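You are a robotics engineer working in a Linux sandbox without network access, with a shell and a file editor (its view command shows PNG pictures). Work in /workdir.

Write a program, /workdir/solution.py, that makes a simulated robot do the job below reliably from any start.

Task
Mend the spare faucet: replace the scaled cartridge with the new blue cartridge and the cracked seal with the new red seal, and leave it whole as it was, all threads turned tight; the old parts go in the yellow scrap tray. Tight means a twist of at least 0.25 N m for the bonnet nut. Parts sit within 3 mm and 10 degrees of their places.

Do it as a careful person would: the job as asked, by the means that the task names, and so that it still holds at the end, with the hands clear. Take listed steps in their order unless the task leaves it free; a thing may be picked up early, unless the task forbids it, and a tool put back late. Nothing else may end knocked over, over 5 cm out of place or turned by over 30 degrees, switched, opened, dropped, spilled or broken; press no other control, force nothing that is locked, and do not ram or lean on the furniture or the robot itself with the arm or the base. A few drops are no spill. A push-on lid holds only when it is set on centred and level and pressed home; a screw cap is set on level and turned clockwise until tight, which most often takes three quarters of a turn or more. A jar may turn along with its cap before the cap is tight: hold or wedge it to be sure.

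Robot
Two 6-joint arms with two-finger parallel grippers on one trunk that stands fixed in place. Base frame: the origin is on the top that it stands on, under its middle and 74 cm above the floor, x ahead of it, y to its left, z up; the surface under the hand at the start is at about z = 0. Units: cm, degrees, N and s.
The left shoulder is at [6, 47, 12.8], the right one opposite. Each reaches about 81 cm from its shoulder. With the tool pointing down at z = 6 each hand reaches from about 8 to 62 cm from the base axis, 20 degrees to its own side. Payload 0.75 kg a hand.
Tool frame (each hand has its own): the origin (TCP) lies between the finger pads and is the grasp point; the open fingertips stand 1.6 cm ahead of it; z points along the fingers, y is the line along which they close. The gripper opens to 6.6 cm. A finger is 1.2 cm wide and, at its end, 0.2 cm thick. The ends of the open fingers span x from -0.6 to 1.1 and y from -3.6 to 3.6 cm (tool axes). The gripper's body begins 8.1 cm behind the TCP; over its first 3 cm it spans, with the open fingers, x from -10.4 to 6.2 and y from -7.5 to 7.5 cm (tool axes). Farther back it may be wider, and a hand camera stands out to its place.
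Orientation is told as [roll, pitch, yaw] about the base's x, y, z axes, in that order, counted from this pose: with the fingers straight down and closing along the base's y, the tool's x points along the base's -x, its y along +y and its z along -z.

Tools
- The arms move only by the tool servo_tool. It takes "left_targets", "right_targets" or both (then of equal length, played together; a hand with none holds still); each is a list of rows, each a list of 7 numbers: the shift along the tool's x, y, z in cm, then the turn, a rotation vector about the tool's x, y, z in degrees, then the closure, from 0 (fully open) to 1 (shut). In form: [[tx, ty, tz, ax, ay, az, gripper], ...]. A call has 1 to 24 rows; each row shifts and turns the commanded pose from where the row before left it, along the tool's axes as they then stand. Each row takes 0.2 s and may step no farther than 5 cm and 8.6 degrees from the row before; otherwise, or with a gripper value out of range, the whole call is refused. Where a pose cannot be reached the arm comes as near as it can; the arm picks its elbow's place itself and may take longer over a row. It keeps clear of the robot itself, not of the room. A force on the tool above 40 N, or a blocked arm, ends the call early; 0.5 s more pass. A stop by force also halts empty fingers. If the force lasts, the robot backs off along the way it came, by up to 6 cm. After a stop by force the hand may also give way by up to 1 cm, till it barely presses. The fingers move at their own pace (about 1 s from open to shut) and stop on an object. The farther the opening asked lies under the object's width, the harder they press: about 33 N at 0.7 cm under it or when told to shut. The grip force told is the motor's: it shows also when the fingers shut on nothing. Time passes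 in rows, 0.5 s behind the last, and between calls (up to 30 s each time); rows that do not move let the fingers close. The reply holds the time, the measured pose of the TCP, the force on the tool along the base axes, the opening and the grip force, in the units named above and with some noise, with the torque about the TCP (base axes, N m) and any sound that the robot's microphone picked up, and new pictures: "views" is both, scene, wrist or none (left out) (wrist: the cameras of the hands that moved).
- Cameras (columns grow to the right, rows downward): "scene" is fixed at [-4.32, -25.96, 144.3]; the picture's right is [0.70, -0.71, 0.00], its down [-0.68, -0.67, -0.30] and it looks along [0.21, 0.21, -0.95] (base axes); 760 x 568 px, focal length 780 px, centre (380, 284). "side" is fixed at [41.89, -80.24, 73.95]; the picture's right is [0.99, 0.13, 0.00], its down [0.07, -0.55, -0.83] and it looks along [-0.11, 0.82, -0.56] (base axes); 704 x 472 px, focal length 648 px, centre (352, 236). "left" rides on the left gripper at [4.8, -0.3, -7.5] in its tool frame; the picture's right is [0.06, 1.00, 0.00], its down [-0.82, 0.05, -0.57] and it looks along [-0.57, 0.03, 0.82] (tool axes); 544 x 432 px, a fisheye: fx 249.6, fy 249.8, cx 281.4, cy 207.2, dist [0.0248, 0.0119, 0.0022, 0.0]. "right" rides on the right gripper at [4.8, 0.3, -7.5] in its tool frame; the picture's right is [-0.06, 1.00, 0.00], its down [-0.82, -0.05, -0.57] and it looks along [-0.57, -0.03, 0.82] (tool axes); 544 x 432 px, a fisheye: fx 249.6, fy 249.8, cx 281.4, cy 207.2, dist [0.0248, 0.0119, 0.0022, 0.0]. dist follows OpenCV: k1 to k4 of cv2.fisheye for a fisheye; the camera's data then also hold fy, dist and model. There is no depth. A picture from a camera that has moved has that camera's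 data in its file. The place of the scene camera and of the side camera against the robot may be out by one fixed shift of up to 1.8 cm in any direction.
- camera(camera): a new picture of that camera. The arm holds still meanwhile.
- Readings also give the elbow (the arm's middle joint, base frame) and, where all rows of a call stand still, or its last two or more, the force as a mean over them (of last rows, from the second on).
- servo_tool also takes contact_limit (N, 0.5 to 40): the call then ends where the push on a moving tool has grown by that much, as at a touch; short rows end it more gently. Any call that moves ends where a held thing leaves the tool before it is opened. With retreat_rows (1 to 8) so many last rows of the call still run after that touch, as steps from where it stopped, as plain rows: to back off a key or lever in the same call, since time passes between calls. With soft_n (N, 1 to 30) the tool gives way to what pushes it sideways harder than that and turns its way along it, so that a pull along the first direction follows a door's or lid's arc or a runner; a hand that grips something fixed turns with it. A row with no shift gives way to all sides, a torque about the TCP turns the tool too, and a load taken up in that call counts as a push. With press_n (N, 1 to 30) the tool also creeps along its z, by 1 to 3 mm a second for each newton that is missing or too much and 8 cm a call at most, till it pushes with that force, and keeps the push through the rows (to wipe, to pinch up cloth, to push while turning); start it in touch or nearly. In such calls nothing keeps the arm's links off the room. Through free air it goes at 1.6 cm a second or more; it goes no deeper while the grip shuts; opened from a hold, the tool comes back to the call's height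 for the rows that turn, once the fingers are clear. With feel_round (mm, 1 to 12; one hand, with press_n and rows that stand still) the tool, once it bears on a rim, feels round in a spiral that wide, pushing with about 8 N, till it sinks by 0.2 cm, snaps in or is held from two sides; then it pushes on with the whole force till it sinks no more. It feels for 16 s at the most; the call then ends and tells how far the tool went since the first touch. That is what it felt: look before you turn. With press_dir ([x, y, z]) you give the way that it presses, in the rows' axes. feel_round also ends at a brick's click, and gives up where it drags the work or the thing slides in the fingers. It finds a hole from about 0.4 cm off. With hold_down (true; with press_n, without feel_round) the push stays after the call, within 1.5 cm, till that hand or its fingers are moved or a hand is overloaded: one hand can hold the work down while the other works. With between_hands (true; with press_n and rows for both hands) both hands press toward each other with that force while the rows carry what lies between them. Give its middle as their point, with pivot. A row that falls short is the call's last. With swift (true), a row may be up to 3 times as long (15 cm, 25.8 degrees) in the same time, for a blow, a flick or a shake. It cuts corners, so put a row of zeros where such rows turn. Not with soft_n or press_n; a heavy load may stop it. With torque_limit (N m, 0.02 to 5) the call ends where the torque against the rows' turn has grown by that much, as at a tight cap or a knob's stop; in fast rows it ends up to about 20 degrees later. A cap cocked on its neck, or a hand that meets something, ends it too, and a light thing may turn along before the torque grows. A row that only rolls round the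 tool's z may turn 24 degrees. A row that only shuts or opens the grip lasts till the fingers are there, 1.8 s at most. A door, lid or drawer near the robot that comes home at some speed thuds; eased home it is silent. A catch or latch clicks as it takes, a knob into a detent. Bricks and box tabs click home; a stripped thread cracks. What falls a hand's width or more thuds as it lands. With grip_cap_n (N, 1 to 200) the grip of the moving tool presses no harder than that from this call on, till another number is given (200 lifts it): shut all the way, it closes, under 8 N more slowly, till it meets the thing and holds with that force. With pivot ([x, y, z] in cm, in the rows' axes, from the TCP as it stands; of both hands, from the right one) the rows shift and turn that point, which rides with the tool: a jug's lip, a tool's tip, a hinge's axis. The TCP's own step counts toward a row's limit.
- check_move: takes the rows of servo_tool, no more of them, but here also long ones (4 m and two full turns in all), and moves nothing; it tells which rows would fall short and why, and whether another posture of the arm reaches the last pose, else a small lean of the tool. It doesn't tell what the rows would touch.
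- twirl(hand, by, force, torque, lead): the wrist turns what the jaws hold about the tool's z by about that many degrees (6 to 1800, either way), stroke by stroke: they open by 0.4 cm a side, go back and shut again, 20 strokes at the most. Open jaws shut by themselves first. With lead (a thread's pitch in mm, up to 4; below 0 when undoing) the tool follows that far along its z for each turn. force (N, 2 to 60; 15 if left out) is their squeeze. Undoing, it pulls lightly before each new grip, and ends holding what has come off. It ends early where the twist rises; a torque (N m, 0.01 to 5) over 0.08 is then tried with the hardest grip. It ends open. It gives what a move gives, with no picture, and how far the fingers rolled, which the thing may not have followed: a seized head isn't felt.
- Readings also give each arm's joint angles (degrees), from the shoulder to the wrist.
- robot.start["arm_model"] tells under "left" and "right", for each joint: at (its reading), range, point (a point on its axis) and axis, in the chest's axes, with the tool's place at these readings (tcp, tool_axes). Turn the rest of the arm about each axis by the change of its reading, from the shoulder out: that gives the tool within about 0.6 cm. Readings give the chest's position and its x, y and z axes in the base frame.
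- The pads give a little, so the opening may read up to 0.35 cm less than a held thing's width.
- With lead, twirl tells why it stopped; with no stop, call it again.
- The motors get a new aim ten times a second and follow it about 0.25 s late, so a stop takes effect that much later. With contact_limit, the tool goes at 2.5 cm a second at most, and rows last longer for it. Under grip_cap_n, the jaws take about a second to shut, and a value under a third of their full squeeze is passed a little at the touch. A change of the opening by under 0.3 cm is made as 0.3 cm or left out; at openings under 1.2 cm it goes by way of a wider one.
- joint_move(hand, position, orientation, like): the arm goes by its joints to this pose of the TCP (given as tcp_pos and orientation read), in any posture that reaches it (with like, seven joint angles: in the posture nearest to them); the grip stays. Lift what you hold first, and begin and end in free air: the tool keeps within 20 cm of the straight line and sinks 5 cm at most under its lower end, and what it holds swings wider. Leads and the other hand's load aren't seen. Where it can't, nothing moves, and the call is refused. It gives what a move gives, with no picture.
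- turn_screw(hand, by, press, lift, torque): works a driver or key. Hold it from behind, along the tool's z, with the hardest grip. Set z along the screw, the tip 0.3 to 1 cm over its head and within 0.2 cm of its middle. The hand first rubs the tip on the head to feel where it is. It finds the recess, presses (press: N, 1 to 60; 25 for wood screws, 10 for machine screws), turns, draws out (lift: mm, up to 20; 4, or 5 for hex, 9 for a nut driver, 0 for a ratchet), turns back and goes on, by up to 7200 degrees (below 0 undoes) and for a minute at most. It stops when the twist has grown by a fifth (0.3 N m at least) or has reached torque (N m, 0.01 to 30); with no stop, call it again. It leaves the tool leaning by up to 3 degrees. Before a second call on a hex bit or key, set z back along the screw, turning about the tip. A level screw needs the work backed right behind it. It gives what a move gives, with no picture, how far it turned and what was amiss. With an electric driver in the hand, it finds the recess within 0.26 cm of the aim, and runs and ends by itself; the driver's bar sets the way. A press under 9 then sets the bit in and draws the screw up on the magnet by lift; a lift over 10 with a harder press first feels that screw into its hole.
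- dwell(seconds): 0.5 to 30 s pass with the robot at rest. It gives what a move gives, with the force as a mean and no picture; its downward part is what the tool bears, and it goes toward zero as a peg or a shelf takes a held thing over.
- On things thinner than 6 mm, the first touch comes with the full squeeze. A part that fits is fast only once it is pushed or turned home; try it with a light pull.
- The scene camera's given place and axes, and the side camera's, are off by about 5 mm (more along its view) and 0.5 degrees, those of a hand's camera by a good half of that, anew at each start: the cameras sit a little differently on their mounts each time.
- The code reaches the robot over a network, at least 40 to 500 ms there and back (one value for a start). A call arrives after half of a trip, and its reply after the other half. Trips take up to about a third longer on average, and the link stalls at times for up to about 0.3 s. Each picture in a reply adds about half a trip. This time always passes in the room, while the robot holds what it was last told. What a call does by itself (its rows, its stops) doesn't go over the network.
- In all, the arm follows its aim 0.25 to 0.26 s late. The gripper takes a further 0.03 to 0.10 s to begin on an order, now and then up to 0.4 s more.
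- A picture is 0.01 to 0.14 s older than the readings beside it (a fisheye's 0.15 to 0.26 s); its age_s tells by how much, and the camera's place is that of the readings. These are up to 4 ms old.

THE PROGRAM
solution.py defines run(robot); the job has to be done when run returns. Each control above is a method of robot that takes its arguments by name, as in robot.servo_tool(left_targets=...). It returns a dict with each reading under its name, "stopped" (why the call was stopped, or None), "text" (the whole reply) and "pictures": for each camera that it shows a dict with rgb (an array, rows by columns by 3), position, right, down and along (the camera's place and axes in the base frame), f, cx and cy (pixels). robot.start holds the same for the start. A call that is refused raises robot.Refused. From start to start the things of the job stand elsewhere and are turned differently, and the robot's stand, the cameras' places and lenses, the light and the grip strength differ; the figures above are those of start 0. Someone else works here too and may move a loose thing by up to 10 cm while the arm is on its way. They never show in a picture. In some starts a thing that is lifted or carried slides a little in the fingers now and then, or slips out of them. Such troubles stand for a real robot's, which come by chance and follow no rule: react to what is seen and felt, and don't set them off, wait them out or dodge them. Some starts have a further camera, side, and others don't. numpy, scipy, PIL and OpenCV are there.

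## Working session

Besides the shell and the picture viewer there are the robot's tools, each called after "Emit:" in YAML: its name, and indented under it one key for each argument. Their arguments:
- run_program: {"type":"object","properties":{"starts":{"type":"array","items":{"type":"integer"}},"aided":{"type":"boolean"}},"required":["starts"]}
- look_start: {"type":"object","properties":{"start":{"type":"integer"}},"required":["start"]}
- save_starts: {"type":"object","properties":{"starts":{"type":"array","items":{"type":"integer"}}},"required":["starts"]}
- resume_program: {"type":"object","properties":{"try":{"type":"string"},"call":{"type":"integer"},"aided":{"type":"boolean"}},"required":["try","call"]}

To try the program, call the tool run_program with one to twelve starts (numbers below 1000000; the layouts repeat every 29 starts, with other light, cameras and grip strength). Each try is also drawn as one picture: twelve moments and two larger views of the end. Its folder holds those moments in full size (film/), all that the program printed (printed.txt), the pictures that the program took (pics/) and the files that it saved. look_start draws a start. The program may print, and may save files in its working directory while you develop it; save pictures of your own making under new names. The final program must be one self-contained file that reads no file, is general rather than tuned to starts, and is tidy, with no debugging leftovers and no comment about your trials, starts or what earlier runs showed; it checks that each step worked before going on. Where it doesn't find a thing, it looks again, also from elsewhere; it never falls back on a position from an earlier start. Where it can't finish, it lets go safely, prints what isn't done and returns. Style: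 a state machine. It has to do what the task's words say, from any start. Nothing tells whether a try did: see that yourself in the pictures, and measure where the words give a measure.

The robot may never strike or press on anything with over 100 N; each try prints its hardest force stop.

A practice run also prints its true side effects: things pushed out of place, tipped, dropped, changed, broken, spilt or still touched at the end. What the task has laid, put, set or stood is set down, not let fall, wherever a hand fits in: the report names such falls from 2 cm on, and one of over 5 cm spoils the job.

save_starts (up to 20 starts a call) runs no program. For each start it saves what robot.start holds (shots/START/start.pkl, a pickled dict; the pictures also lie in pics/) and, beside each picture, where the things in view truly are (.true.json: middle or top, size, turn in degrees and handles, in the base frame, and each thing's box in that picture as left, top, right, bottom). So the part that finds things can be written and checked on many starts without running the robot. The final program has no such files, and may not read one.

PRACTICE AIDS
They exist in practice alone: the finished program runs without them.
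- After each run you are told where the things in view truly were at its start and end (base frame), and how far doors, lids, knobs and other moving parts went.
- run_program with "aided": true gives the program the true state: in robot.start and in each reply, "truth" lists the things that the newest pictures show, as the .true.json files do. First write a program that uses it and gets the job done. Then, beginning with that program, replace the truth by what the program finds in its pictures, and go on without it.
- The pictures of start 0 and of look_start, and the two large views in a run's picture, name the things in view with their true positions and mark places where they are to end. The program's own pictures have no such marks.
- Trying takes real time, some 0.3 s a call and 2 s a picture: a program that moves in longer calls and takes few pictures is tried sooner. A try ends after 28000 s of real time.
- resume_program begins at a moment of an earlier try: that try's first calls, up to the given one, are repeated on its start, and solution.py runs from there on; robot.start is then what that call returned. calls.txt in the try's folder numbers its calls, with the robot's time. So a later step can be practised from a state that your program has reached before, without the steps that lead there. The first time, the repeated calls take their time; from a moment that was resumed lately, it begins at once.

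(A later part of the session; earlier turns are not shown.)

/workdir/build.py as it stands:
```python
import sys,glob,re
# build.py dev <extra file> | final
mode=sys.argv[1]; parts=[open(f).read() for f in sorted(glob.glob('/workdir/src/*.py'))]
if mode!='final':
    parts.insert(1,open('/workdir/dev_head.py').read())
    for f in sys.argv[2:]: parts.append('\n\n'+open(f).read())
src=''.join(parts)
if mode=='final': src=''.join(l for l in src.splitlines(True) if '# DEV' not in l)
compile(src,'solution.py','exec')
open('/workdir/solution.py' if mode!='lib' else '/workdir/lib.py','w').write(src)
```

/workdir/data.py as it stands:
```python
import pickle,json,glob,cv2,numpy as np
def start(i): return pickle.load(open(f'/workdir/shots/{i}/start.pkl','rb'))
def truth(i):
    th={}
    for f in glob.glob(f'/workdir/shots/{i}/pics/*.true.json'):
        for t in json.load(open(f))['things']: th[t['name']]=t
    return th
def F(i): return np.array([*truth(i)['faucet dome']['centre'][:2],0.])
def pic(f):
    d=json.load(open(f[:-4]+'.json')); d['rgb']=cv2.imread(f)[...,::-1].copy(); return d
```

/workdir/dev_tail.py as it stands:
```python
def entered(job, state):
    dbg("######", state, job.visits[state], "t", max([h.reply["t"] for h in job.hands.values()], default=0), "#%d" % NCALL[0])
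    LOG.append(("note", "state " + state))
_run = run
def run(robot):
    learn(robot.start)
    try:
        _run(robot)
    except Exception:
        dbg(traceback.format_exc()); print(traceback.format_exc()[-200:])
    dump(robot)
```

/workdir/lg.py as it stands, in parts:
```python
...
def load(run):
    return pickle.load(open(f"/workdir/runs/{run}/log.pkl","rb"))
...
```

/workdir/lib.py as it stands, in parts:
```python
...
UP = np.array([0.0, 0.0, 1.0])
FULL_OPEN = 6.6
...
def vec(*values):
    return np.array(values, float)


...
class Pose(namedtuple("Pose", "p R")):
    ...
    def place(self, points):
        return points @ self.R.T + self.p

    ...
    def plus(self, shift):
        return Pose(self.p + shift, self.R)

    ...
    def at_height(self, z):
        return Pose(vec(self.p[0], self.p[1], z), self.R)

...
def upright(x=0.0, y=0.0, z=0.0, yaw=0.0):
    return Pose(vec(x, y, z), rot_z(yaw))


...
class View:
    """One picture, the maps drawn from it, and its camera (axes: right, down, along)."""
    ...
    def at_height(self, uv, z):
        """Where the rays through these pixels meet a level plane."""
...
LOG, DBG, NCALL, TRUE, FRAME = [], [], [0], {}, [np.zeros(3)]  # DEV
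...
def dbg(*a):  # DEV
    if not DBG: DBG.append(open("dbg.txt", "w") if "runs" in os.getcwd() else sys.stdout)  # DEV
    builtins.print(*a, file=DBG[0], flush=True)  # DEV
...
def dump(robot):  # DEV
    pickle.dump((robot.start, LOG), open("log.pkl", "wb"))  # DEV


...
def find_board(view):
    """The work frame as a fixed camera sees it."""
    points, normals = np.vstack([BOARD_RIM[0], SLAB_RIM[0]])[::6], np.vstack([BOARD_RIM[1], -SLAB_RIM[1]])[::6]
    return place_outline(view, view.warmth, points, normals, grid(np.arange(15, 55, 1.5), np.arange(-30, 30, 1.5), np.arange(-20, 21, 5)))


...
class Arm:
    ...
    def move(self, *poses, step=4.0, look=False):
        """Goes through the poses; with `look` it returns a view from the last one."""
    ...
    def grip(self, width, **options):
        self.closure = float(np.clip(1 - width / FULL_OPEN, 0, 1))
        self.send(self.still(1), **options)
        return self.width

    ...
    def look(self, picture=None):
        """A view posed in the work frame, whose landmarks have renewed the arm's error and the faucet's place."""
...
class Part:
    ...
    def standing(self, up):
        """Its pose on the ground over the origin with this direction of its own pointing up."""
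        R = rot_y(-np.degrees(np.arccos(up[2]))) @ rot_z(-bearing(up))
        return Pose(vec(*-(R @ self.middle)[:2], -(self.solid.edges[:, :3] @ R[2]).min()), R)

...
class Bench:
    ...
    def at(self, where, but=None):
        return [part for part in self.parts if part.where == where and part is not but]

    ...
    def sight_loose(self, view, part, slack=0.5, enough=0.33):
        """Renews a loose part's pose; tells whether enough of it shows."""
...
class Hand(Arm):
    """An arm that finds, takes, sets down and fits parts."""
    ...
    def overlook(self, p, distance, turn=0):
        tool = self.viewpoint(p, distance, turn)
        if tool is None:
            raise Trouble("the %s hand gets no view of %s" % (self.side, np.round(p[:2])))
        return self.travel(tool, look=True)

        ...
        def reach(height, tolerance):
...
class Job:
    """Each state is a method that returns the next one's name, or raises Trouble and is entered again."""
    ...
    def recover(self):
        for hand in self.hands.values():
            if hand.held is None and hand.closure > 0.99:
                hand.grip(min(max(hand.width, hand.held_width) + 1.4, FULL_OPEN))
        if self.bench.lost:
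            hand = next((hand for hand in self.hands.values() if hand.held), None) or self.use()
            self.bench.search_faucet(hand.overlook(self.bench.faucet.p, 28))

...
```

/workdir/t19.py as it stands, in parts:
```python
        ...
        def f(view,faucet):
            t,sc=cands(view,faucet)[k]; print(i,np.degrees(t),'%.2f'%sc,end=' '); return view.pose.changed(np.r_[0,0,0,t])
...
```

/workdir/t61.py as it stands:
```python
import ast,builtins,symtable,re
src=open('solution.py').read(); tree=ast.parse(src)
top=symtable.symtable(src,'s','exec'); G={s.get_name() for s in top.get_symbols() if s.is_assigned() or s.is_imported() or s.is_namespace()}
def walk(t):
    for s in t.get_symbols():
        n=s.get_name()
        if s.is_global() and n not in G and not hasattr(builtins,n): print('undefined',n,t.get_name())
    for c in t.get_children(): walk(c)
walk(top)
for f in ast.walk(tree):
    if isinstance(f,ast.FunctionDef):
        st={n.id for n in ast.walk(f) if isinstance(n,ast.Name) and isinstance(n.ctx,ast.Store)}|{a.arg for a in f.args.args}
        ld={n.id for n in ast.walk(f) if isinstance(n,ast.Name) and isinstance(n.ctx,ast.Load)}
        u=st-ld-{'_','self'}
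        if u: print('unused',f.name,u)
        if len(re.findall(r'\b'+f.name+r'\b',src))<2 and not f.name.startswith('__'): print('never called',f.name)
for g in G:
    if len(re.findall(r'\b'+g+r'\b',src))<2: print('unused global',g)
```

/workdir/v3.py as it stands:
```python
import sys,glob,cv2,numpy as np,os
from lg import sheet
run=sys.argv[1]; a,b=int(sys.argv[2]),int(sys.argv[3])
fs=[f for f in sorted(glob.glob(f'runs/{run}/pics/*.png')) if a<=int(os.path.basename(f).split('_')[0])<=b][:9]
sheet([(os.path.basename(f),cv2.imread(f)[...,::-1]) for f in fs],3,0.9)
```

View /workdir/pics/m.png

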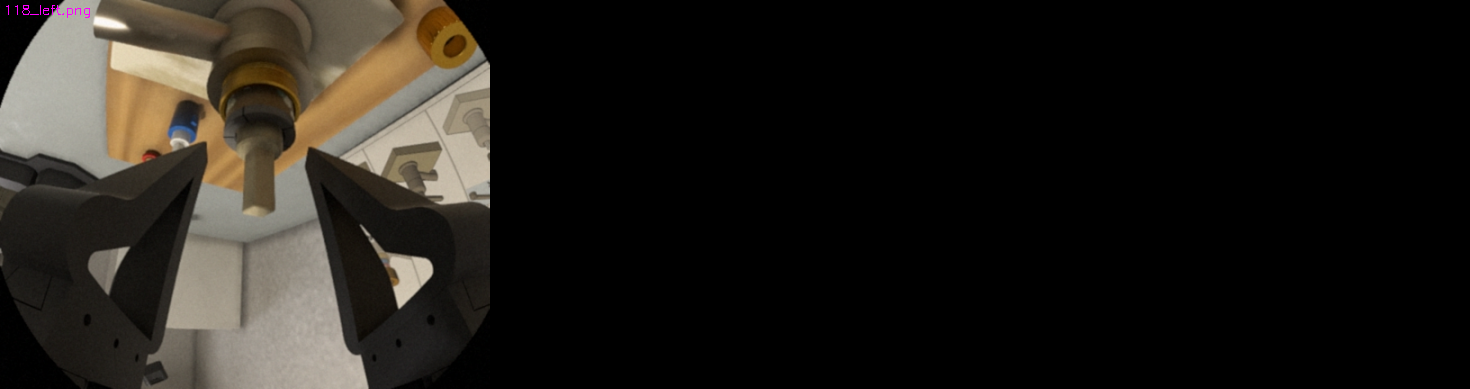

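```bash
cd /workdir; cat > t62.py <<'E'
import glob,pickle,numpy as np,re
from lg import *
for d in sorted(glob.glob('runs/019_*')+glob.glob('runs/02[0-3]_*')):
    run=d.split('/')[1]
    try: st,log=load(run)
    except Exception: continue
    on=False; out=[]; t0=None
    for k,e in enumerate(log):
        if e[0]=='note' and e[1]=='seized cracked seal' and t0 is None:
            on=True; r=log[k-1][4]; t0=r['t']; out.append('%.2f'%r['left_width'])
        elif on and e[0]=='call':
            r=e[4]; w=r[e[1]+'_width']; out.append('%.2f(%.0f)%s'%(w,r['t']-t0,'!' if r['stopped'] and 'left the' in r['stopped'] else ''))
            if w<1.0: out.append('SLIP z%.0f rows %d %s'%(e[5][0][2],len(e[2]),(r['stopped'] or '')[:40])); break
            if e[2][-1][6]<1: break
    print(run[:3],run[9:].rjust(3),' '.join(out[:9]+out[9:][-2:]))
E
python3 t62.py; ls runs/024_start397/pics | tr '\n' ' '
```

```text
019 290 2.89 2.89(2) 0.00(5)! SLIP z20 rows 6 stopped in row 5 (left hand): the held t
019 291 2.89 2.89(2) 2.89(4) 2.89(7) 2.89(9) 2.89(11) 2.89(12) 2.89(13) 2.89(14) 2.89(15) 4.40(16)
019 292 2.90 2.90(2) 2.90(5) 2.90(8) 0.00(12)! SLIP z14 rows 12 stopped in row 6 (left hand): the held t
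019 293 2.90 2.90(2) 2.90(5) 0.08(12) SLIP z20 rows 8 
019 294 2.89 2.89(2) 2.89(4) 2.89(7) 2.89(9) 2.89(11) 2.89(12) 2.91(13) 2.89(14) 2.89(15) 4.39(17)
019 296 2.96 2.96(2) 2.96(4) 2.96(8) 2.96(10) 2.96(12) 2.96(13) 2.94(15) 2.94(16) 2.94(17) 4.45(18)
019 299 2.90 2.90(2) 2.90(5) 2.90(8) 2.90(11) 2.90(13) 2.90(14) 2.90(16) 2.90(17) 2.90(18) 4.38(20)
019 300 2.91 2.91(2) 2.91(4) 2.91(7) 2.91(10) 2.91(11) 2.91(12) 2.91(14) 2.91(14) 4.42(16)
019 303 2.90 2.90(2) 2.90(3) 2.90(4) 2.90(5) 2.90(6) 2.90(6) 2.90(7) 2.90(8) 4.41(10)
019 304 2.89 2.89(2) 2.89(5) 2.89(8) 2.89(11) 2.89(12) 2.89(14) 2.89(15) 2.89(16) 2.89(17) 4.39(18)
019 307 2.89 2.89(2) 2.89(4) 2.89(6) 2.89(9) 2.89(10) 2.89(11) 2.89(12) 2.89(13) 2.89(15) 4.41(17)
019 310 2.90 2.90(2) 2.90(4) 0.00(9) SLIP z19 rows 5 
020 324 2.87 2.87(2) 2.87(4) 2.87(7) 2.87(10) 2.87(11) 2.87(12) 2.87(14) 2.87(15) 2.87(16) 4.47(17)
020 326 2.89 2.89(2) 2.89(4) 1.12(7)! 4.24(9)
020 330 2.89 2.89(2) 2.89(5) 2.89(8) 2.89(11) 2.89(12) 2.89(14) 2.89(15) 2.89(16) 4.39(17)
020 334 2.86 2.86(2) 2.86(4) 2.86(6) 2.86(8) 2.86(10) 2.86(11) 2.86(12) 2.86(13) 2.86(14) 4.46(15)
020 337 2.90 2.90(2) 2.90(4) 2.90(6) 2.90(8) 2.90(10) 2.90(11) 2.90(12) 2.90(13) 2.90(14) 4.39(14)
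020 338 2.88 2.88(2) 2.88(4) 0.00(8) SLIP z19 rows 5 
020 340 1.80 4.40(1)
020 341 2.90 2.90(2) 2.90(4) 2.90(6) 1.70(9)! 4.30(10)
020 342 2.88 2.88(2) 2.88(5) 2.88(8) 2.88(10) 2.88(12) 2.88(13) 2.88(14) 2.88(15) 2.88(16) 4.38(18)
020 344 2.92 2.89(2) 2.89(4) 2.89(6) 2.89(9) 2.89(10) 2.89(11) 2.89(12) 2.89(13) 2.89(14) 4.39(15)
020 345 2.90 2.90(2) 2.88(4) 2.88(7) 2.88(9) 2.88(10) 2.88(11) 2.88(12) 2.88(13) 2.90(15) 4.40(16)
020 347 2.89 2.89(2) 2.89(4) 2.89(7) 2.89(11) 2.89(12) 2.89(14) 2.89(15) 2.89(16) 2.89(17) 4.40(18)
021 324 2.89 2.89(2) 2.89(4) 2.89(7) 2.89(10) 2.89(12) 2.89(12) 2.89(14) 2.90(15) 2.89(17) 4.39(18)
021 326 2.89 2.89(2) 2.89(4) 2.89(6) 2.89(9) 2.89(10) 2.89(11) 2.89(12) 2.89(14) 2.89(14) 4.39(15)
021 330 2.88 2.88(2) 2.88(5) 2.88(8) 2.87(11) 2.87(12) 2.87(14) 2.88(15) 2.89(16) 2.89(17) 4.39(18)
021 334 2.90 2.90(2) 2.90(4) 2.90(7) 2.90(9) 2.90(10) 2.90(12) 2.90(13) 2.90(14) 2.90(14) 4.40(15)
021 337 2.86 2.86(2) 2.86(4) 2.86(6) 2.86(8) 2.86(10) 2.86(11) 2.86(12) 2.86(13) 2.86(13) 4.47(15)
021 338 
021 340 2.88 2.88(2) 2.88(4) 2.88(6) 2.88(9) 2.88(10) 2.88(12) 2.90(12) 2.90(13) 2.90(14) 4.40(15)
021 341 2.90 2.90(2) 2.90(4) 2.90(7) 2.90(9) 2.90(10) 2.90(11) 2.90(12) 2.90(13) 2.90(14) 4.39(15)
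021 342 2.88 2.88(2) 2.88(4) 2.88(7) 2.88(11) 2.88(12) 2.88(13) 2.88(14) 2.88(16) 2.88(16) 4.38(18)
021 344 
021 347 2.96 2.96(2) 2.96(4) 2.92(5) 2.92(6) 2.92(6) 2.96(8) 2.92(8) 2.96(9) 4.44(10)
022 348 2.89 2.89(1) 2.90(4) 2.89(6) 2.89(9) 2.89(10) 2.89(11) 2.92(12) 2.90(14) 2.89(14) 4.39(16)
022 349 2.89 2.89(2) 2.89(4) 2.89(6) 2.89(9) 2.89(11) 2.89(12) 2.89(13) 2.89(14) 4.40(15)
022 354 2.89 2.89(2) 2.89(4) 2.89(7) 2.89(9) 2.89(11) 2.89(12) 2.89(13) 2.89(14) 2.89(16) 4.40(17)
022 356 2.86 2.86(1) 2.86(4) 2.86(6) 2.86(9) 2.86(10) 2.86(11) 2.86(12) 2.88(13) 2.86(14) 4.38(15)
022 357 2.93 2.93(2) 2.93(5) 2.93(8) 2.93(11) 2.93(13) 2.93(14) 2.93(16) 2.93(17) 2.93(19) 4.44(21)
022 362 2.92 2.92(2) 2.92(4) 2.92(7) 2.92(9) 2.92(11) 2.92(12) 2.92(13) 2.92(14) 2.92(15) 4.40(16)
022 364 2.90 2.90(2) 2.90(4) 2.90(6) 2.90(9) 2.90(10) 2.90(11) 2.90(12) 2.90(13) 4.41(14)
022 366 2.89 2.89(2) 2.89(4) 2.89(7) 2.89(9) 2.89(11) 2.89(12) 2.89(13) 2.89(14) 2.89(16) 4.37(17)
022 372 2.89 2.89(2) 2.89(4) 2.89(7) 2.89(9) 2.89(11) 2.89(12) 2.89(13) 2.89(14) 2.89(15) 4.41(17)
022 375 2.91 2.91(1) 2.91(4) 2.91(6) 2.88(9) 2.91(10) 2.91(11) 2.91(12) 2.91(13) 4.41(14)
023 324 2.89 2.89(2) 2.89(4) 0.87(8)! SLIP z20 rows 9 stopped in row 9 (left hand): the held t
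023 326 2.88 1.12(5) 4.32(6)
023 330 
023 334 2.90 2.90(1) 2.90(4) 2.90(6) 2.88(9) 2.88(10) 2.88(11) 2.90(12) 2.90(13) 2.90(14) 4.38(15)
023 337 2.90 2.90(1) 2.90(4) 2.90(6) 2.90(8) 2.90(10) 2.90(11) 2.90(12) 2.90(13) 2.90(14) 4.39(15)
023 338 2.88 2.88(1) 2.88(4) 2.88(6) 2.88(9) 2.88(10) 2.88(11) 2.88(12) 2.88(13) 2.88(14) 4.40(15)
023 340 2.90 2.90(1) 2.90(3) 2.90(6) 2.90(10) 2.90(11) 2.90(12) 2.90(13) 2.90(14) 2.90(15) 4.40(16)
023 341 2.90 2.90(1) 2.90(4) 2.90(6) 2.90(9) 2.90(10) 2.90(11) 2.90(12) 2.90(13) 2.90(14) 4.39(15)
023 342 2.88 2.88(2) 2.88(4) 2.88(7) 2.88(10) 2.88(12) 2.88(13) 2.88(14) 2.88(15) 2.88(17) 4.38(19)
023 344 2.89 2.89(1) 2.89(4) 2.89(6) 2.89(8) 2.89(10) 2.89(11) 2.89(12) 2.89(13) 2.89(14) 4.39(15)
023 345 2.86 2.86(1) 2.86(4) 2.86(6) 2.86(9) 2.86(10) 2.86(11) 2.88(12) 2.88(13) 4.38(14)
000_left.json 000_left.png 000_right.json 000_right.png 000_scene.json 000_scene.png 000_side.json 000_side.png 003_left.json 003_left.png 005_left.json 005_left.png 006_left.json 006_left.png 013_left.json 013_left.png 016_left.json 016_left.png 025_left.json 025_left.png 026_left.json 026_left.png 027_left.json 027_left.png 031_left.json 031_left.png 034_left.json 034_left.png 042_left.json 042_left.png 043_left.json 043_left.png 046_left.json 046_left.png 054_left.json 054_left.png 060_left.json 060_left.png 068_left.json 068_left.png 076_left.json 076_left.png 083_left.json 083_left.png 092_left.json 092_left.png 093_left.json 093_left.png 099_left.json 099_left.png 100_left.json 100_left.png 104_left.json 104_left.png 110_left.json 110_left.png 113_left.json 113_left.png 114_left.json 114_left.png 118_left.json 118_left.png 145_left.json 145_left.png 146_left.json 146_left.png 149_left.json 149_left.png 151_left.json 151_left.png 154_left.json 154_left.png 156_left.json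 156_left.png 159_left.json 159_left.png 163_right.json 163_right.png 165_right.json 165_right.png 167_right.json 167_right.png 170_right.json 170_right.png 172_right.json 172_right.png 174_right.json 174_right.png 176_right.json 176_right.png 178_right.json 178_right.png 181_right.json 181_right.png 183_right.json 183_right.png 185_right.json 185_right.png 187_right.json 187_right.png 190_right.json 190_right.png 193_left.json 193_left.png 195_left.json 195_left.png 197_left.json 197_left.png 200_left.json 200_left.png 202_left.json 202_left.png 204_left.json 204_left.png 206_left.json 206_left.png 208_left.json 208_left.png 210_left.json 210_left.png 213_left.json 213_left.png 215_left.json 215_left.png 217_left.json 217_left.png 219_left.json 219_left.png 222_left.json 222_left.png 224_left.json 224_left.png 226_left.json 226_left.png 231_right.json 231_right.png 233_right.json 233_right.png 235_right.json 235_right.png 237_right.json 237_right.png 239_right.json 239_right.png 241_right.json 241_right.png 243_right.json 243_right.png 246_right.json 246_right.png 248_right.json 248_right.png 250_right.json 250_right.png 252_right.json 252_right.png 254_right.json 254_right.png 258_left.json 258_left.png 260_left.json 260_left.png 262_left.json 262_left.png 264_left.json 264_left.png 266_left.json 266_left.png 268_left.json 268_left.png 270_left.json 270_left.png 273_left.json 273_left.png 275_left.json 275_left.png 277_left.json 277_left.png 279_left.json 279_left.png 281_left.json 281_left.png 284_left.json 284_left.png 286_left.json 286_left.png 288_left.json 288_left.png 290_left.json 290_left.png 293_right.json 293_right.png 296_right.json 296_right.png 299_left.json 299_left.png 301_left.json 301_left.png 303_left.json 303_left.png 305_left.json 305_left.png 307_left.json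 307_left.png 310_left.json 310_left.png 312_left.json 312_left.png 314_left.json 314_left.png 316_left.json 316_left.png 318_left.json 318_left.png 320_left.json 320_left.png 322_left.json 322_left.png 325_left.json 325_left.png 327_left.json 327_left.png 329_left.json 329_left.png 333_right.json 333_right.png 335_right.json 335_right.png 339_left.json 339_left.png 341_left.json 341_left.png 343_left.json 343_left.png 345_left.json 345_left.png 347_left.json 347_left.png 349_left.json 349_left.png 351_left.json 351_left.png 353_left.json 353_left.png 355_left.json 355_left.png 358_left.json 358_left.png 360_left.json 360_left.png 362_left.json 362_left.png 
```

```bash
cd /workdir; cat > t63.py <<'E'
import glob,re,numpy as np
for f in sorted(glob.glob('runs/019_*/dbg.txt')+glob.glob('runs/02[0-3]_*/dbg.txt')):
    run=f.split('/')[1]; L=open(f).read().splitlines(); seal=[]; big=[]; first=False; slip=[]; reach=''
    for k,l in enumerate(L):
        if l.startswith('== seized'): first=True
        if l.startswith('== reached') and not seal: reach=l[11:15]+l[l.index('['):l.index(']')+1]
        m=re.match(r'  held (.*?) ([\d.]+) \[(.*?)\] tilt (\S+) slid \[(.*?)\]',l)
        if m:
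            s=np.array(m[5].split(),float)
            if m[1]=='cracked seal' and len(seal)<4: seal.append('%5.2f,%5.2f'%(s[0],s[2]))
            elif not first and np.hypot(s[0],s[2])>0.17 and float(m[2])>0.45: big.append('%s%.2f'%(m[1].split()[-1][:3],np.hypot(s[0],s[2])))
            first=False
        if l.startswith('TROUBLE') and 'slipped' in l: slip.append(('inj:' if any(x.startswith('FELL') for x in L[k-3:k]) else '')+l.split(' the ')[1].split(' slipped')[0].replace('cracked seal','OLDSEAL'))
    print(run[:3],run[9:],reach.ljust(26),' | '.join(seal).ljust(54),big[:4],slip[:3])
E
python3 t63.py; python3 v3.py 024_start397 145 160
```

```text
019 290 0.24[ 0.08 -0.16  0.04]     0.02,-0.02 | -0.15,-0.07 | -0.20,-0.09 | -0.18,-0.07  ['lev0.24'] ['inj:lever', 'OLDSEAL']
019 291 0.10[-0.11  0.08  0.03]    -0.09,-0.02 | -0.01, 0.02 | -0.01, 0.02                [] ['inj:dome']
019 292 0.15[ 0.02 -0.03  0.03]     0.07,-0.00 |  0.00,-0.02 |  0.14, 0.04 |  0.01,-0.01  [] ['inj:bonnet nut', 'OLDSEAL']
019 293 0.08[-0.06  0.04 -0.02]    -0.16,-0.04 | -0.02, 0.01 | -0.14, 0.19 |  0.00, 0.01  ['nut0.26'] ['inj:OLDSEAL']
019 294 0.23[ 0.11 -0.04  0.03]     0.11, 0.01 |  0.00,-0.01 |  0.00,-0.01                ['car0.18', 'car0.96', 'nut0.17'] ['inj:scaled cartridge']
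019 296 0.11[-0.13  0.18  0.07]    -0.02,-0.03 |  0.00,-0.01 | -0.00,-0.00                [] ['inj:new cartridge']
019 299 0.12[-0.12  0.22  0.02]    -0.08,-0.04 | -0.01, 0.01 |  0.01, 0.01                [] ['inj:new seal']
019 300 0.17[-0.1   0.37 -0.11]    -0.07,-0.03 | -0.02,-0.02 | -0.00, 0.00                [] ['inj:bonnet nut']
019 303 0.23[-0.08  0.05 -0.12]    -0.09,-0.07 | -0.06,-0.05 | -0.00,-0.02 |  0.01,-0.01  ['lev0.22', 'dom0.55', 'lev0.39'] ['dome', 'inj:dome']
019 304 0.17[-0.15 -0.    0.01]    -0.09,-0.02 | -0.01, 0.01 | -0.00, 0.01                [] ['inj:lever', 'lever']
019 307 0.24[-0.09 -0.06  0.09]     0.03,-0.04 |  0.00,-0.02 |  0.00,-0.02                ['lev0.17', 'car0.23'] ['inj:new seal']
019 310 0.17[-0.03 -0.01  0.02]    -0.00,-0.02 | -0.01,-0.03 |  0.36,-0.03 | -0.01, 0.01  [] ['inj:OLDSEAL']
020 324 0.22[-0.13  0.15  0.12]    -0.14,-0.04 | -0.01, 0.01 | -0.01, 0.02                [] ['inj:lever']
020 326 0.18[0.   0.2  0.03]       -0.05,-0.04 |  0.00, 0.01 | -0.18,-0.05 | -0.01, 0.00  [] ['OLDSEAL', 'inj:dome']
020 330 0.07[-0.03 -0.04 -0.07]     0.05,-0.04 |  0.00,-0.02 |  0.01,-0.02                [] ['inj:bonnet nut']
020 334 0.30[-0.07  0.01  0.05]    -0.25,-0.05 | -0.02, 0.04 | -0.01, 0.02                ['lev0.28'] ['inj:new cartridge']
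020 337 0.29[ 0.12 -0.19  0.09]    -0.09,-0.08 |  0.00,-0.03 |  0.01,-0.01                ['lev0.23'] ['inj:new seal']
020 338 0.02[ 0.01 -0.22 -0.05]     0.04,-0.02 |  0.01,-0.03 | -0.02, 0.01 | -0.00, 0.02  ['dom0.43', 'dom0.24'] ['inj:OLDSEAL']
020 340 0.22[-0.05  0.1  -0.05]    -0.09,-0.06 | -0.00,-0.01 |  0.00,-0.01                [] ['inj:scaled cartridge']
020 341 0.08[ 0.08 -0.11  0.01]    -0.07,-0.03 | -0.00, 0.01 |  0.15, 0.00 |  0.01,-0.01  [] ['OLDSEAL', 'inj:lever']
020 342 -0.1[ 0.09 -0.13  0.01]     0.15, 0.01 |  0.01,-0.01 |  0.00,-0.01                [] ['inj:bonnet nut']
020 344 -0.0[-0.24  0.18 -0.08]     0.06, 0.04 | -0.00, 0.01 | -0.00, 0.01                [] ['inj:dome']
020 345 0.06[-0.07  0.02 -0.04]     0.03,-0.01 | -0.00, 0.00 | -0.00,-0.00                [] ['inj:new cartridge']
020 347 0.21[ 0.04 -0.02  0.  ]     0.07,-0.02 |  0.00,-0.02 |  0.01,-0.02                ['nut0.27', 'sea0.21'] ['bonnet nut']
021 324 0.12[ 0.07 -0.05  0.09]    -0.15,-0.03 | -0.01, 0.00 | -0.01, 0.02                ['car0.57', 'car0.19', 'lev0.54'] ['inj:lever']
021 326 0.16[0.09 0.02 0.  ]       -0.00,-0.02 |  0.00,-0.01 | -0.00, 0.01                [] ['inj:dome']
021 330 0.11[-0.12  0.04  0.  ]     0.11, 0.02 |  0.00,-0.01 |  0.01, 0.01                [] ['inj:bonnet nut']
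021 334 0.17[-0.14 -0.11 -0.01]    -0.05,-0.02 | -0.01, 0.02 | -0.00,-0.00                ['car0.31', 'car0.52', 'car0.73'] ['inj:new cartridge']
021 337 0.14[-0.13  0.07  0.14]    -0.07,-0.02 | -0.01, 0.01 | -0.00, 0.00                [] ['inj:new seal']
021 338                                                                                   [] ['inj:lever']
021 340 0.07[ 0.11 -0.2   0.05]     0.09,-0.03 |  0.01,-0.02 |  0.01,-0.01                ['nut0.32', 'lev0.76'] ['inj:scaled cartridge']
021 341 0.27[-0.01 -0.01 -0.09]     0.01,-0.04 | -0.00,-0.04 | -0.00,-0.00                [] ['inj:lever']
021 342 0.20[0.03 0.1  0.  ]        0.03,-0.01 | -0.00,-0.00 |  0.00, 0.00                [] ['inj:bonnet nut', 'new seal']
021 344                                                                                   [] ['inj:dome']
021 345 0.17[ 0.15 -0.16  0.06]    -0.10,-0.08 | -0.00,-0.02 | -0.00,-0.00                [] ['inj:scaled cartridge']
021 347 -0.0[0.01 0.24 0.05]       -0.06,-0.03 |  0.02, 0.02 | -0.13,-0.05 |  0.06, 0.01  [] ['OLDSEAL']
022 348 0.22[ 0.1  -0.13  0.02]     0.01,-0.00 | -0.00, 0.01 | -0.01, 0.00                ['lev0.20'] []
022 349 0.16[-0.2   0.09 -0.03]    -0.16,-0.07 | -0.03,-0.03 |  0.00, 0.00                [] []
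022 352 0.21[ 0.    0.01 -0.05]    -0.22, 0.18 | -0.01, 0.01 | -0.00, 0.00                ['nut0.61', 'dom1.58'] []
022 354 0.19[ 0.01  0.08 -0.02]    -0.00,-0.01 | -0.01, 0.00 |  0.00,-0.00                [] []
022 356 0.23[-0.    0.14 -0.02]    -0.02,-0.03 | -0.00, 0.00 | -0.01, 0.00                [] []
022 357 0.15[-0.06 -0.06  0.05]    -0.17,-0.05 | -0.01, 0.01 | -0.01, 0.02                [] []
022 362 0.15[-0.12  0.03  0.  ]    -0.01,-0.03 | -0.00,-0.01 |  0.00,-0.00                [] []
022 364 0.16[ 0.12 -0.    0.01]    -0.09,-0.05 | -0.00,-0.01 | -0.00,-0.00                [] []
022 366 0.21[ 0.11 -0.19 -0.01]     0.08,-0.04 | -0.00,-0.02 |  0.01,-0.02                ['car0.23'] []
022 372 0.21[-0.2   0.18 -0.01]    -0.15,-0.07 | -0.01,-0.01 |  0.00, 0.01                [] []
022 374 0.15[ 0.04 -0.22  0.01]     0.12,-0.03 |  0.01,-0.03 |  0.46,-0.69                ['lev0.27'] ['lever', 'OLDSEAL']
022 375 0.18[-0.11  0.12 -0.03]    -0.24,-0.07 | -0.02,-0.02 | -0.00, 0.01                [] []
023 324 0.25[-0.24  0.15 -0.01]    -0.11,-0.02 | -0.02,-0.01 |  0.11, 0.04 | -0.00, 0.01  [] ['inj:lever', 'OLDSEAL']
023 326 0.28[-0.25  0.07  0.  ]    -0.36,-0.63 | -0.01, 0.01 |  0.00,-0.00                [] ['inj:OLDSEAL']
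023 330                                                                                   [] []
023 334 0.20[ 0.09 -0.    0.02]     0.07,-0.00 |  0.00,-0.00 |  0.10, 0.00                ['lev0.24'] ['inj:new cartridge']
023 337 0.21[ 0.07  0.03 -0.04]    -0.02,-0.07 | -0.00,-0.02 |  0.01,-0.02                [] ['inj:new seal', 'new seal', 'new seal']
023 338 0.21[-0.14 -0.08 -0.06]     0.00,-0.05 | -0.00,-0.05 |  0.01,-0.03                ['lev1.48', 'dom0.45', 'dom1.13'] ['inj:lever']
023 340 0.20[ 0.02 -0.04  0.  ]     0.09,-0.04 |  0.00,-0.03 |  0.02,-0.03                [] ['inj:scaled cartridge']
023 341 0.29[-0.03  0.04  0.03]    -0.16,-0.07 | -0.02,-0.06 |  0.00,-0.01                ['nut0.61'] ['inj:lever']
023 342 0.30[ 0.11 -0.14  0.02]    -0.01,-0.07 |  0.00,-0.02 | -0.00,-0.02                [] ['inj:bonnet nut']
023 344 0.21[0.09 0.07 0.  ]        0.05,-0.03 | -0.00,-0.02 |  0.01,-0.03                [] ['inj:dome']
023 345 0.20[-0.06  0.11 -0.03]    -0.07,-0.02 | -0.01, 0.01 | -0.00, 0.01                ['lev0.18'] ['inj:scaled cartridge']
023 347 0.17[ 0.03  0.09 -0.06]     0.09,-0.01 |  0.00,-0.02 |  0.01,-0.01                [] ['inj:dome']
```

View /workdir/pics/m.png

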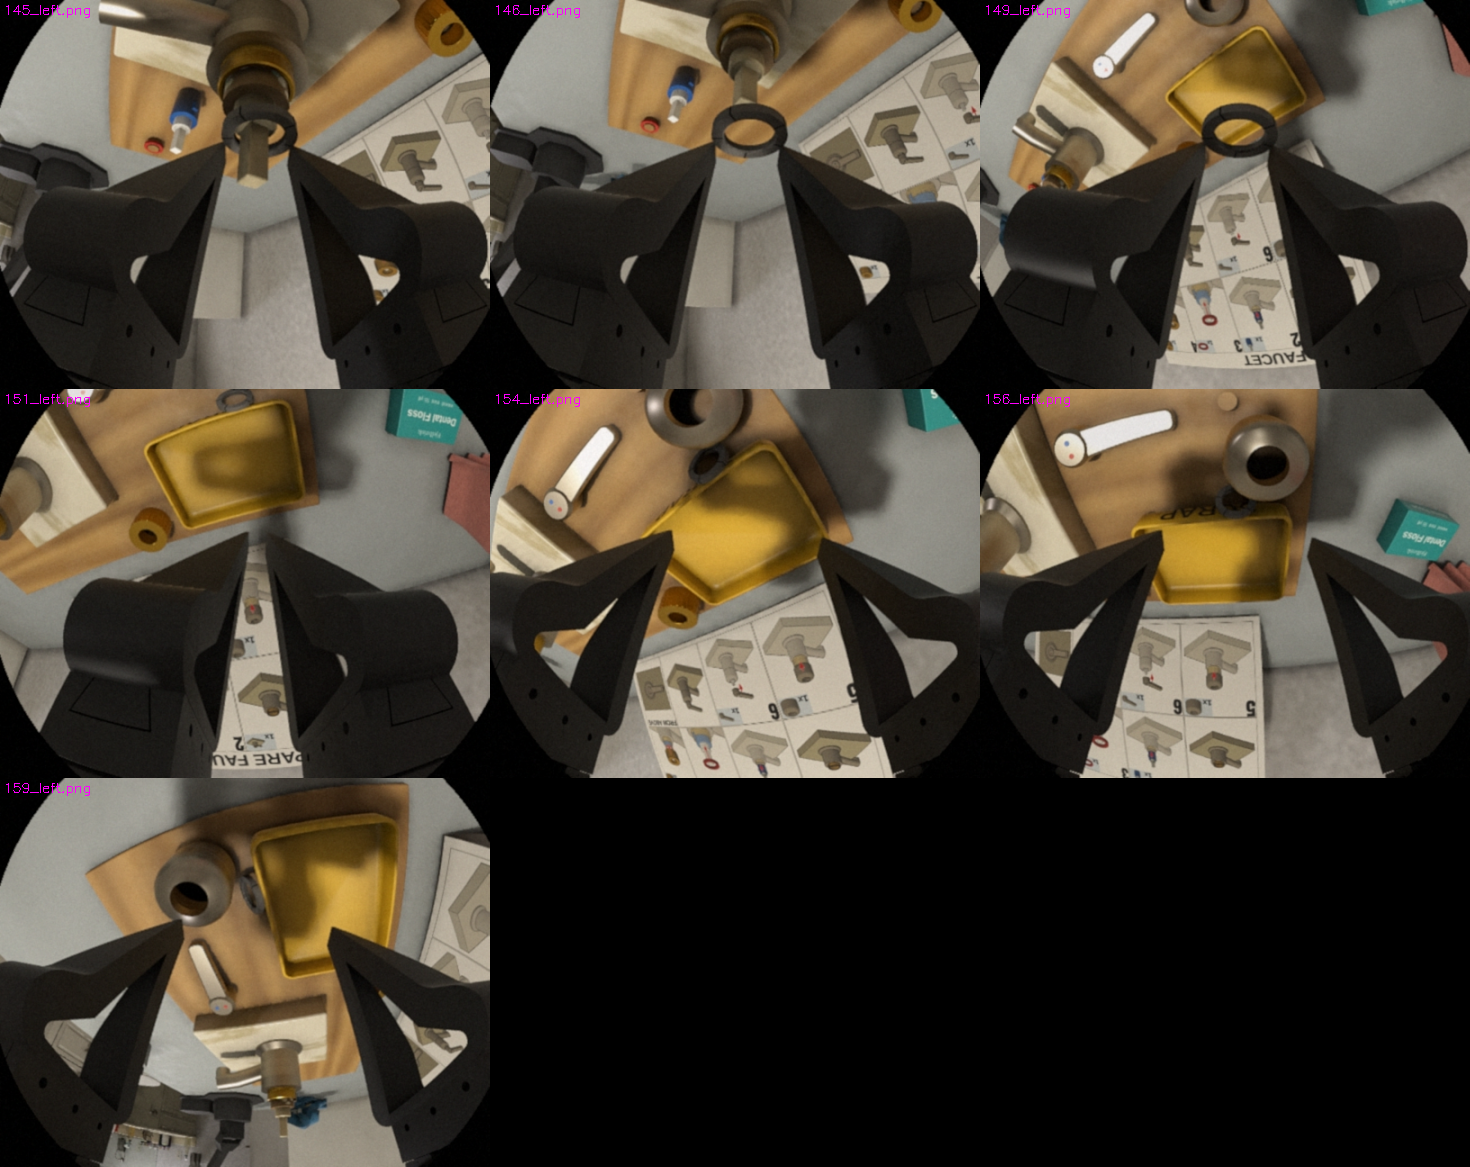

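Emit:
save_starts:
  starts: [397]

```text
shots/397: start.pkl, pics/000_scene.true.json, pics/000_right.true.json, pics/000_left.true.json, pics/000_side.true.json
```

```bash
cd /workdir; cat > dev_resume.py <<'E'
# practice only: carries on from the moment after the slip in 024_start397
def run(robot):
    base = pickle.load(open("/workdir/shots/397/start.pkl", "rb"))
    for key in base:
        if key not in robot.start or key == "pictures": robot.start[key] = base[key]
    FRAME[0] = np.array([29.5, 0, 0]); TRUE["x"] = dict(new=False)
    job = Job(robot); b = job.bench; job.visits["survey"] = 1
    frame = find_board(View(base["pictures"]["scene"]))[0]
    job.hands = {side: Hand(robot, side, frame, b) for side in ("left", "right")}
    for part, pose in ((b.nut, upright(12.0, 9.7, 0.87)), (b.dome, upright(-1.3, 24.9, 0.87)), (b.tray, upright(8, 20.5, 0.87)),
                       (b.lever, upright(-4.3, 14.5, 0, -90) @ upright(0.6) @ b.lever.standing(b.lever.RESTS[0]).plus(0.87 * UP))):
        part.where, part.pose = "loose", pose
    b.lever.pose = b.lever.pose.plus((vec(-4.3, 14.5, 0) - b.lever.pose.place(vec(-3.15, 0, 1.2))) * [1, 1, 0])
    b.old_seal.where, b.old_seal.pose, b.old_seal.fell = None, upright(6.5, 22, 14), True
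    b.cartridge.pose, b.seal.pose = upright(-1.6, -12.2), upright(-4, -24)
    try:
        job.hands["right"].look(); hand = job.hands["left"]; hand.grip(FULL_OPEN); hand.move(hand.pose().at_height(22), look=True)
        for p in ((-3, 18), (6, 14)):
            view = hand.overlook(vec(*p, 0), 19)
            for part in b.at("loose"): b.sight_loose(view, part)
        state = "scrap_seal"
        while state == "scrap_seal" and job.visits[state] < VISITS:
            job.visits[state] += 1
            try:
                entered(job, state); job.recover(); state = getattr(job, state)()
            except (Trouble, robot.Refused) as trouble:
                print(trouble); dbg("TROUBLE", state, trouble)
        print(state)
    except Exception:
        dbg(traceback.format_exc()); print(traceback.format_exc()[-400:])
    dump(robot)
VISITS = 1
E
python3 build.py dev dev_tail.py dev_resume.py; sed -n 1,60p fake.py | cut -c1-200
```

```text
"""Kinematic stand-in with perfect sight, for dry runs: catches crashes, unreachable poses, lack of room, bad rows."""
import numpy as np, os, sys, json, importlib.util, io, time, traceback
from scipy.spatial.transform import Rotation as Rot
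import data
class Refused(Exception): pass
class Fake:
    Refused=Refused
    def __init__(s,i,L,seed=None):
        s.L=L; s.start=data.start(i); T=data.truth(i); s.F=data.F(i); s.notes=[]
        s.kin={h:L.Kinematics(s.start,h) for h in ('left','right')}; s.q={h:s.kin[h].home.copy() for h in s.kin}
        s.c={h:s.kin[h].forward(s.q[h])[0] for h in s.kin}; s.w={h:6.6 for h in s.kin}; s.t=0; s.n=0; s.pics=0
        s.b=b=L.Bench(); b.tray.where,b.tray.pose='loose',L.upright(8,20.5,.87); b.seal.where,b.seal.pose='loose',L.upright(-4,-24,1.7)
        c=[t for n,t in T.items() if 'blue cart' in n][0]; p=np.array(c['centre'])-s.F; s.rng=np.random.RandomState((seed or 0)+7*i); s.seed=seed
        b.cartridge.where='loose'
        yaw=c['yaw']+90 if seed is None else s.rng.uniform(0,360)
        b.cartridge.pose=L.upright(p[0],p[1],c['foot_top_z'][0],yaw) if c['tilt']<5 else L.Pose(p+[3.75,0,0],L.rot_z(180)@L.rot_y(90)@L.rot_z(70))
        s.held={h:None for h in s.kin}; s.turns=0.; s.heard=''; s.takes=0; s.drop=((seed//10)%100,seed%10) if (seed or 0)>=1000 else None
    def tool(s,h): return s.kin[h].forward(s.q[h])[0].plus(-s.F)
    def world(s,part):
        if part.where=='hand': return s.tool([h for h in s.held if s.held[h] is part][0])@part.pose
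        return s.b.pose_of(part)
    def twin(s,part): return [p for p in s.b.parts if p.name==part.name][0]
    def rep(s,views=None,stopped=None):
        r=dict(s.start); r['t']=round(s.t,1); r['text']=s.heard; s.heard=''; r['stopped']=stopped; s.n+=1
        for h in s.kin:
            p,R=s.kin[h].forward(s.q[h])[0]; r[h+'_tcp_pos']=list(p); r[h+'_orientation']=list(Rot.from_matrix(R@np.diag([-1,1,-1])).as_euler('xyz',degrees=True))
            r[h+'_joint angles']=list(np.degrees(np.insert(s.q[h],2,0))); r[h+'_width']=s.w[h]; r[h+'_grip_force']=10.*bool(s.held[h])
        s.pics+=bool(views); return r
    def say(s,*a):
        a=' '.join(str(x) for x in a)
        if not s.notes or s.notes[-1][:22]!=a[:22]: s.notes.append(a); s.L.dbg('!!!',a)
    def lands(s,part):
        L=s.L
        if part is s.b.lever and part.where=='loose' and part.pose.R[2,0]<-.4:
            up=part.pose.R[2]; rest=part.RESTS[(part.RESTS@(up*[0,1,1])).argmax()]; ax=np.cross(part.pose.R@rest,L.UP); a=np.arccos(up@rest)
            s.say('topples',up.round(2)); part.pose=L.Pose(part.pose.p,L.rot(L.unit(ax)*a)@part.pose.R)
        if part.where=='loose' and min(abs(part.pose.tilt-t) for t in (0,11,90,180))>4: s.say('TILTED',part.name,part.pose.tilt)
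        if part.where=='loose': part.pose=part.pose.plus((s.floor(part,part.pose)-part.pose.place(part.solid.edges[:,:3])[:,2].min())*s.L.UP)
    def floor(s,part,pose):
        if np.hypot(*pose.p[:2])<1.5: return 10.9 if part is s.b.nut else part.seat
        return s.b.ground(pose.place(part.middle),part)
    def servo_tool(s,left_targets=None,right_targets=None,views=None,**k):
        L,b=s.L,s.b; h,rows=('left',left_targets) if left_targets else ('right',right_targets); stopped=None
        assert 1<=len(rows)<=24; json.dumps([rows,k])
        if k.get('press_n',0)>20: s.heard='heard: snap'
        for r in rows:
            assert np.linalg.norm(r[:3])<=5 and np.linalg.norm(r[3:6])<=(24 if r[3]==r[4]==0 else 8.6) and 0<=r[6]<=1,r
            s.c[h]=goal=s.c[h]@L.Pose(np.array(r[:3]),L.rot(np.radians(r[3:6]))); part=s.held[h]; s.t+=.2
            if part and 6.6*(1-r[6])>s.w[h]+.1:
                pose=s.world(part); s.held[h]=None; on=np.hypot(*pose.p[:2])<1; low=pose.place(part.points)[:,2].min()-s.floor(part,pose)
                if low>.4: s.say('dropped',part.name,low)
                if on and part.symmetry and abs(L.wrap(pose.yaw))>8: s.say('WRONG YAW',part.name,pose.yaw)
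                part.where,part.pose=('faucet',L.upright(z=pose.p[2])) if on else ('loose',pose); s.lands(part); part=None
            if part is b.nut and np.hypot(*s.world(part).p[:2])<1 and s.world(part).p[2]<11 and abs(r[5])>.5 and r[3]==0:
                s.turns=min(s.turns-r[5]/360,4.4)
                if s.turns<0 and 'torque_limit' in k: s.turns=0; stopped='torque'; s.c[h]=s.kin[h].forward(s.q[h])[0]; break
                part.pose=(s.tool(h).inverse()@s.world(part).at_height(10.3+s.turns*.6/4.4))
            elif part:
                pose=goal.plus(-s.F)@part.pose; low=pose.place(part.points)[:,2].min()-s.floor(part,pose)
                if part is b.nut and s.turns<4.39: goal=goal.at_height(s.tool(h).p[2])
```

Emit:
resume_program:
  try: "024_start397"
  call: 123
  aided: true

```text
start 397: the program ran to its end; ended at 264 s after 37 calls; force stops 0; side effects: fc old seal was dropped, not set down; picture: runs/026_start397/film.png
truly, at the start (base frame, cm): new blue cartridge middle [27.9, -12.2, 4.7], turned -26.0 degrees; new red seal middle [25.5, -24.0, 1.9], turned 90.0 degrees; faucet dome middle [29.5, 0.0, 12.0], turned -90.0 degrees; spare faucet lever middle [26.3, 0.0, 15.8], turned -90.0 degrees; yellow scrap tray inside top [37.5, 20.5, 1.3], turned 90.0 degrees; spare faucet body middle [28.0, 0.0, 6.1], turned -90.0 degrees; yellow scrap tray middle [37.5, 20.5, 2.2], turned -90.0 degrees; faucet parts board middle [31.5, 0.0, 1.2], turned -90.0 degrees; faucet leaflet middle [59.2, 3.9, 13.3], turned -89.0 degrees; dental floss pack middle [35.5, 42.0, 1.2], turned -98.0 degrees
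truly, at the end (base frame, cm): new blue cartridge middle [27.9, -12.1, 4.7], turned -26.0 degrees; new red seal middle [25.5, -24.0, 1.9], turned 90.0 degrees; bonnet nut middle [41.5, 9.7, 2.3], turned -136.0 degrees; faucet dome middle [28.2, 24.9, 3.0], turned -41.0 degrees; spare faucet lever middle [25.2, 14.5, 1.7], turned -180.0 degrees; scaled cartridge middle [29.7, 0.1, 12.3], turned -90.0 degrees; cracked seal middle [31.7, 22.8, 2.3], turned 42.0 degrees; yellow scrap tray inside top [37.5, 20.5, 1.3], turned 90.0 degrees; spare faucet body middle [28.0, 0.1, 6.1], turned -90.0 degrees; faucet parts board middle [31.5, 0.0, 1.2], turned -90.0 degrees; blue t-shirt middle [28.3, -60.6, 3.2], its own corners (two of the hem, then the upper outer ends) [[20.4, -61.0, 0.1], [27.6, -60.2, 0.1], [33.3, -70.4, 0.1], [22.8, -52.9, 0.1]], the middle of its top edge [36.7, -62.8, 0.5], 21% lying open; faucet leaflet middle [59.2, 3.9, 13.3], turned -89.0 degrees; yellow scrap tray middle [37.5, 20.5, 2.2], turned -90.0 degrees
the left hand does not find the cracked seal
scrap_seal
```

```bash
cd /workdir && cp old/final_024.py solution.py && md5sum solution.py && wc -l solution.py && python3 t61.py && ls runs | tail -20
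```

```text
d7fbf2c387d3ab3e2c95b70eae5dd892  solution.py
2158 solution.py
undefined self top
unused spots {'centre', 'view', 'radius'}
unused grounded {'view'}
023_start338
023_start340
023_start341
023_start342
023_start344
023_start345
023_start347
024_start379
024_start380
024_start382
024_start384
024_start387
024_start388
024_start389
024_start390
024_start392
024_start394
024_start396
024_start397
026_start397
```

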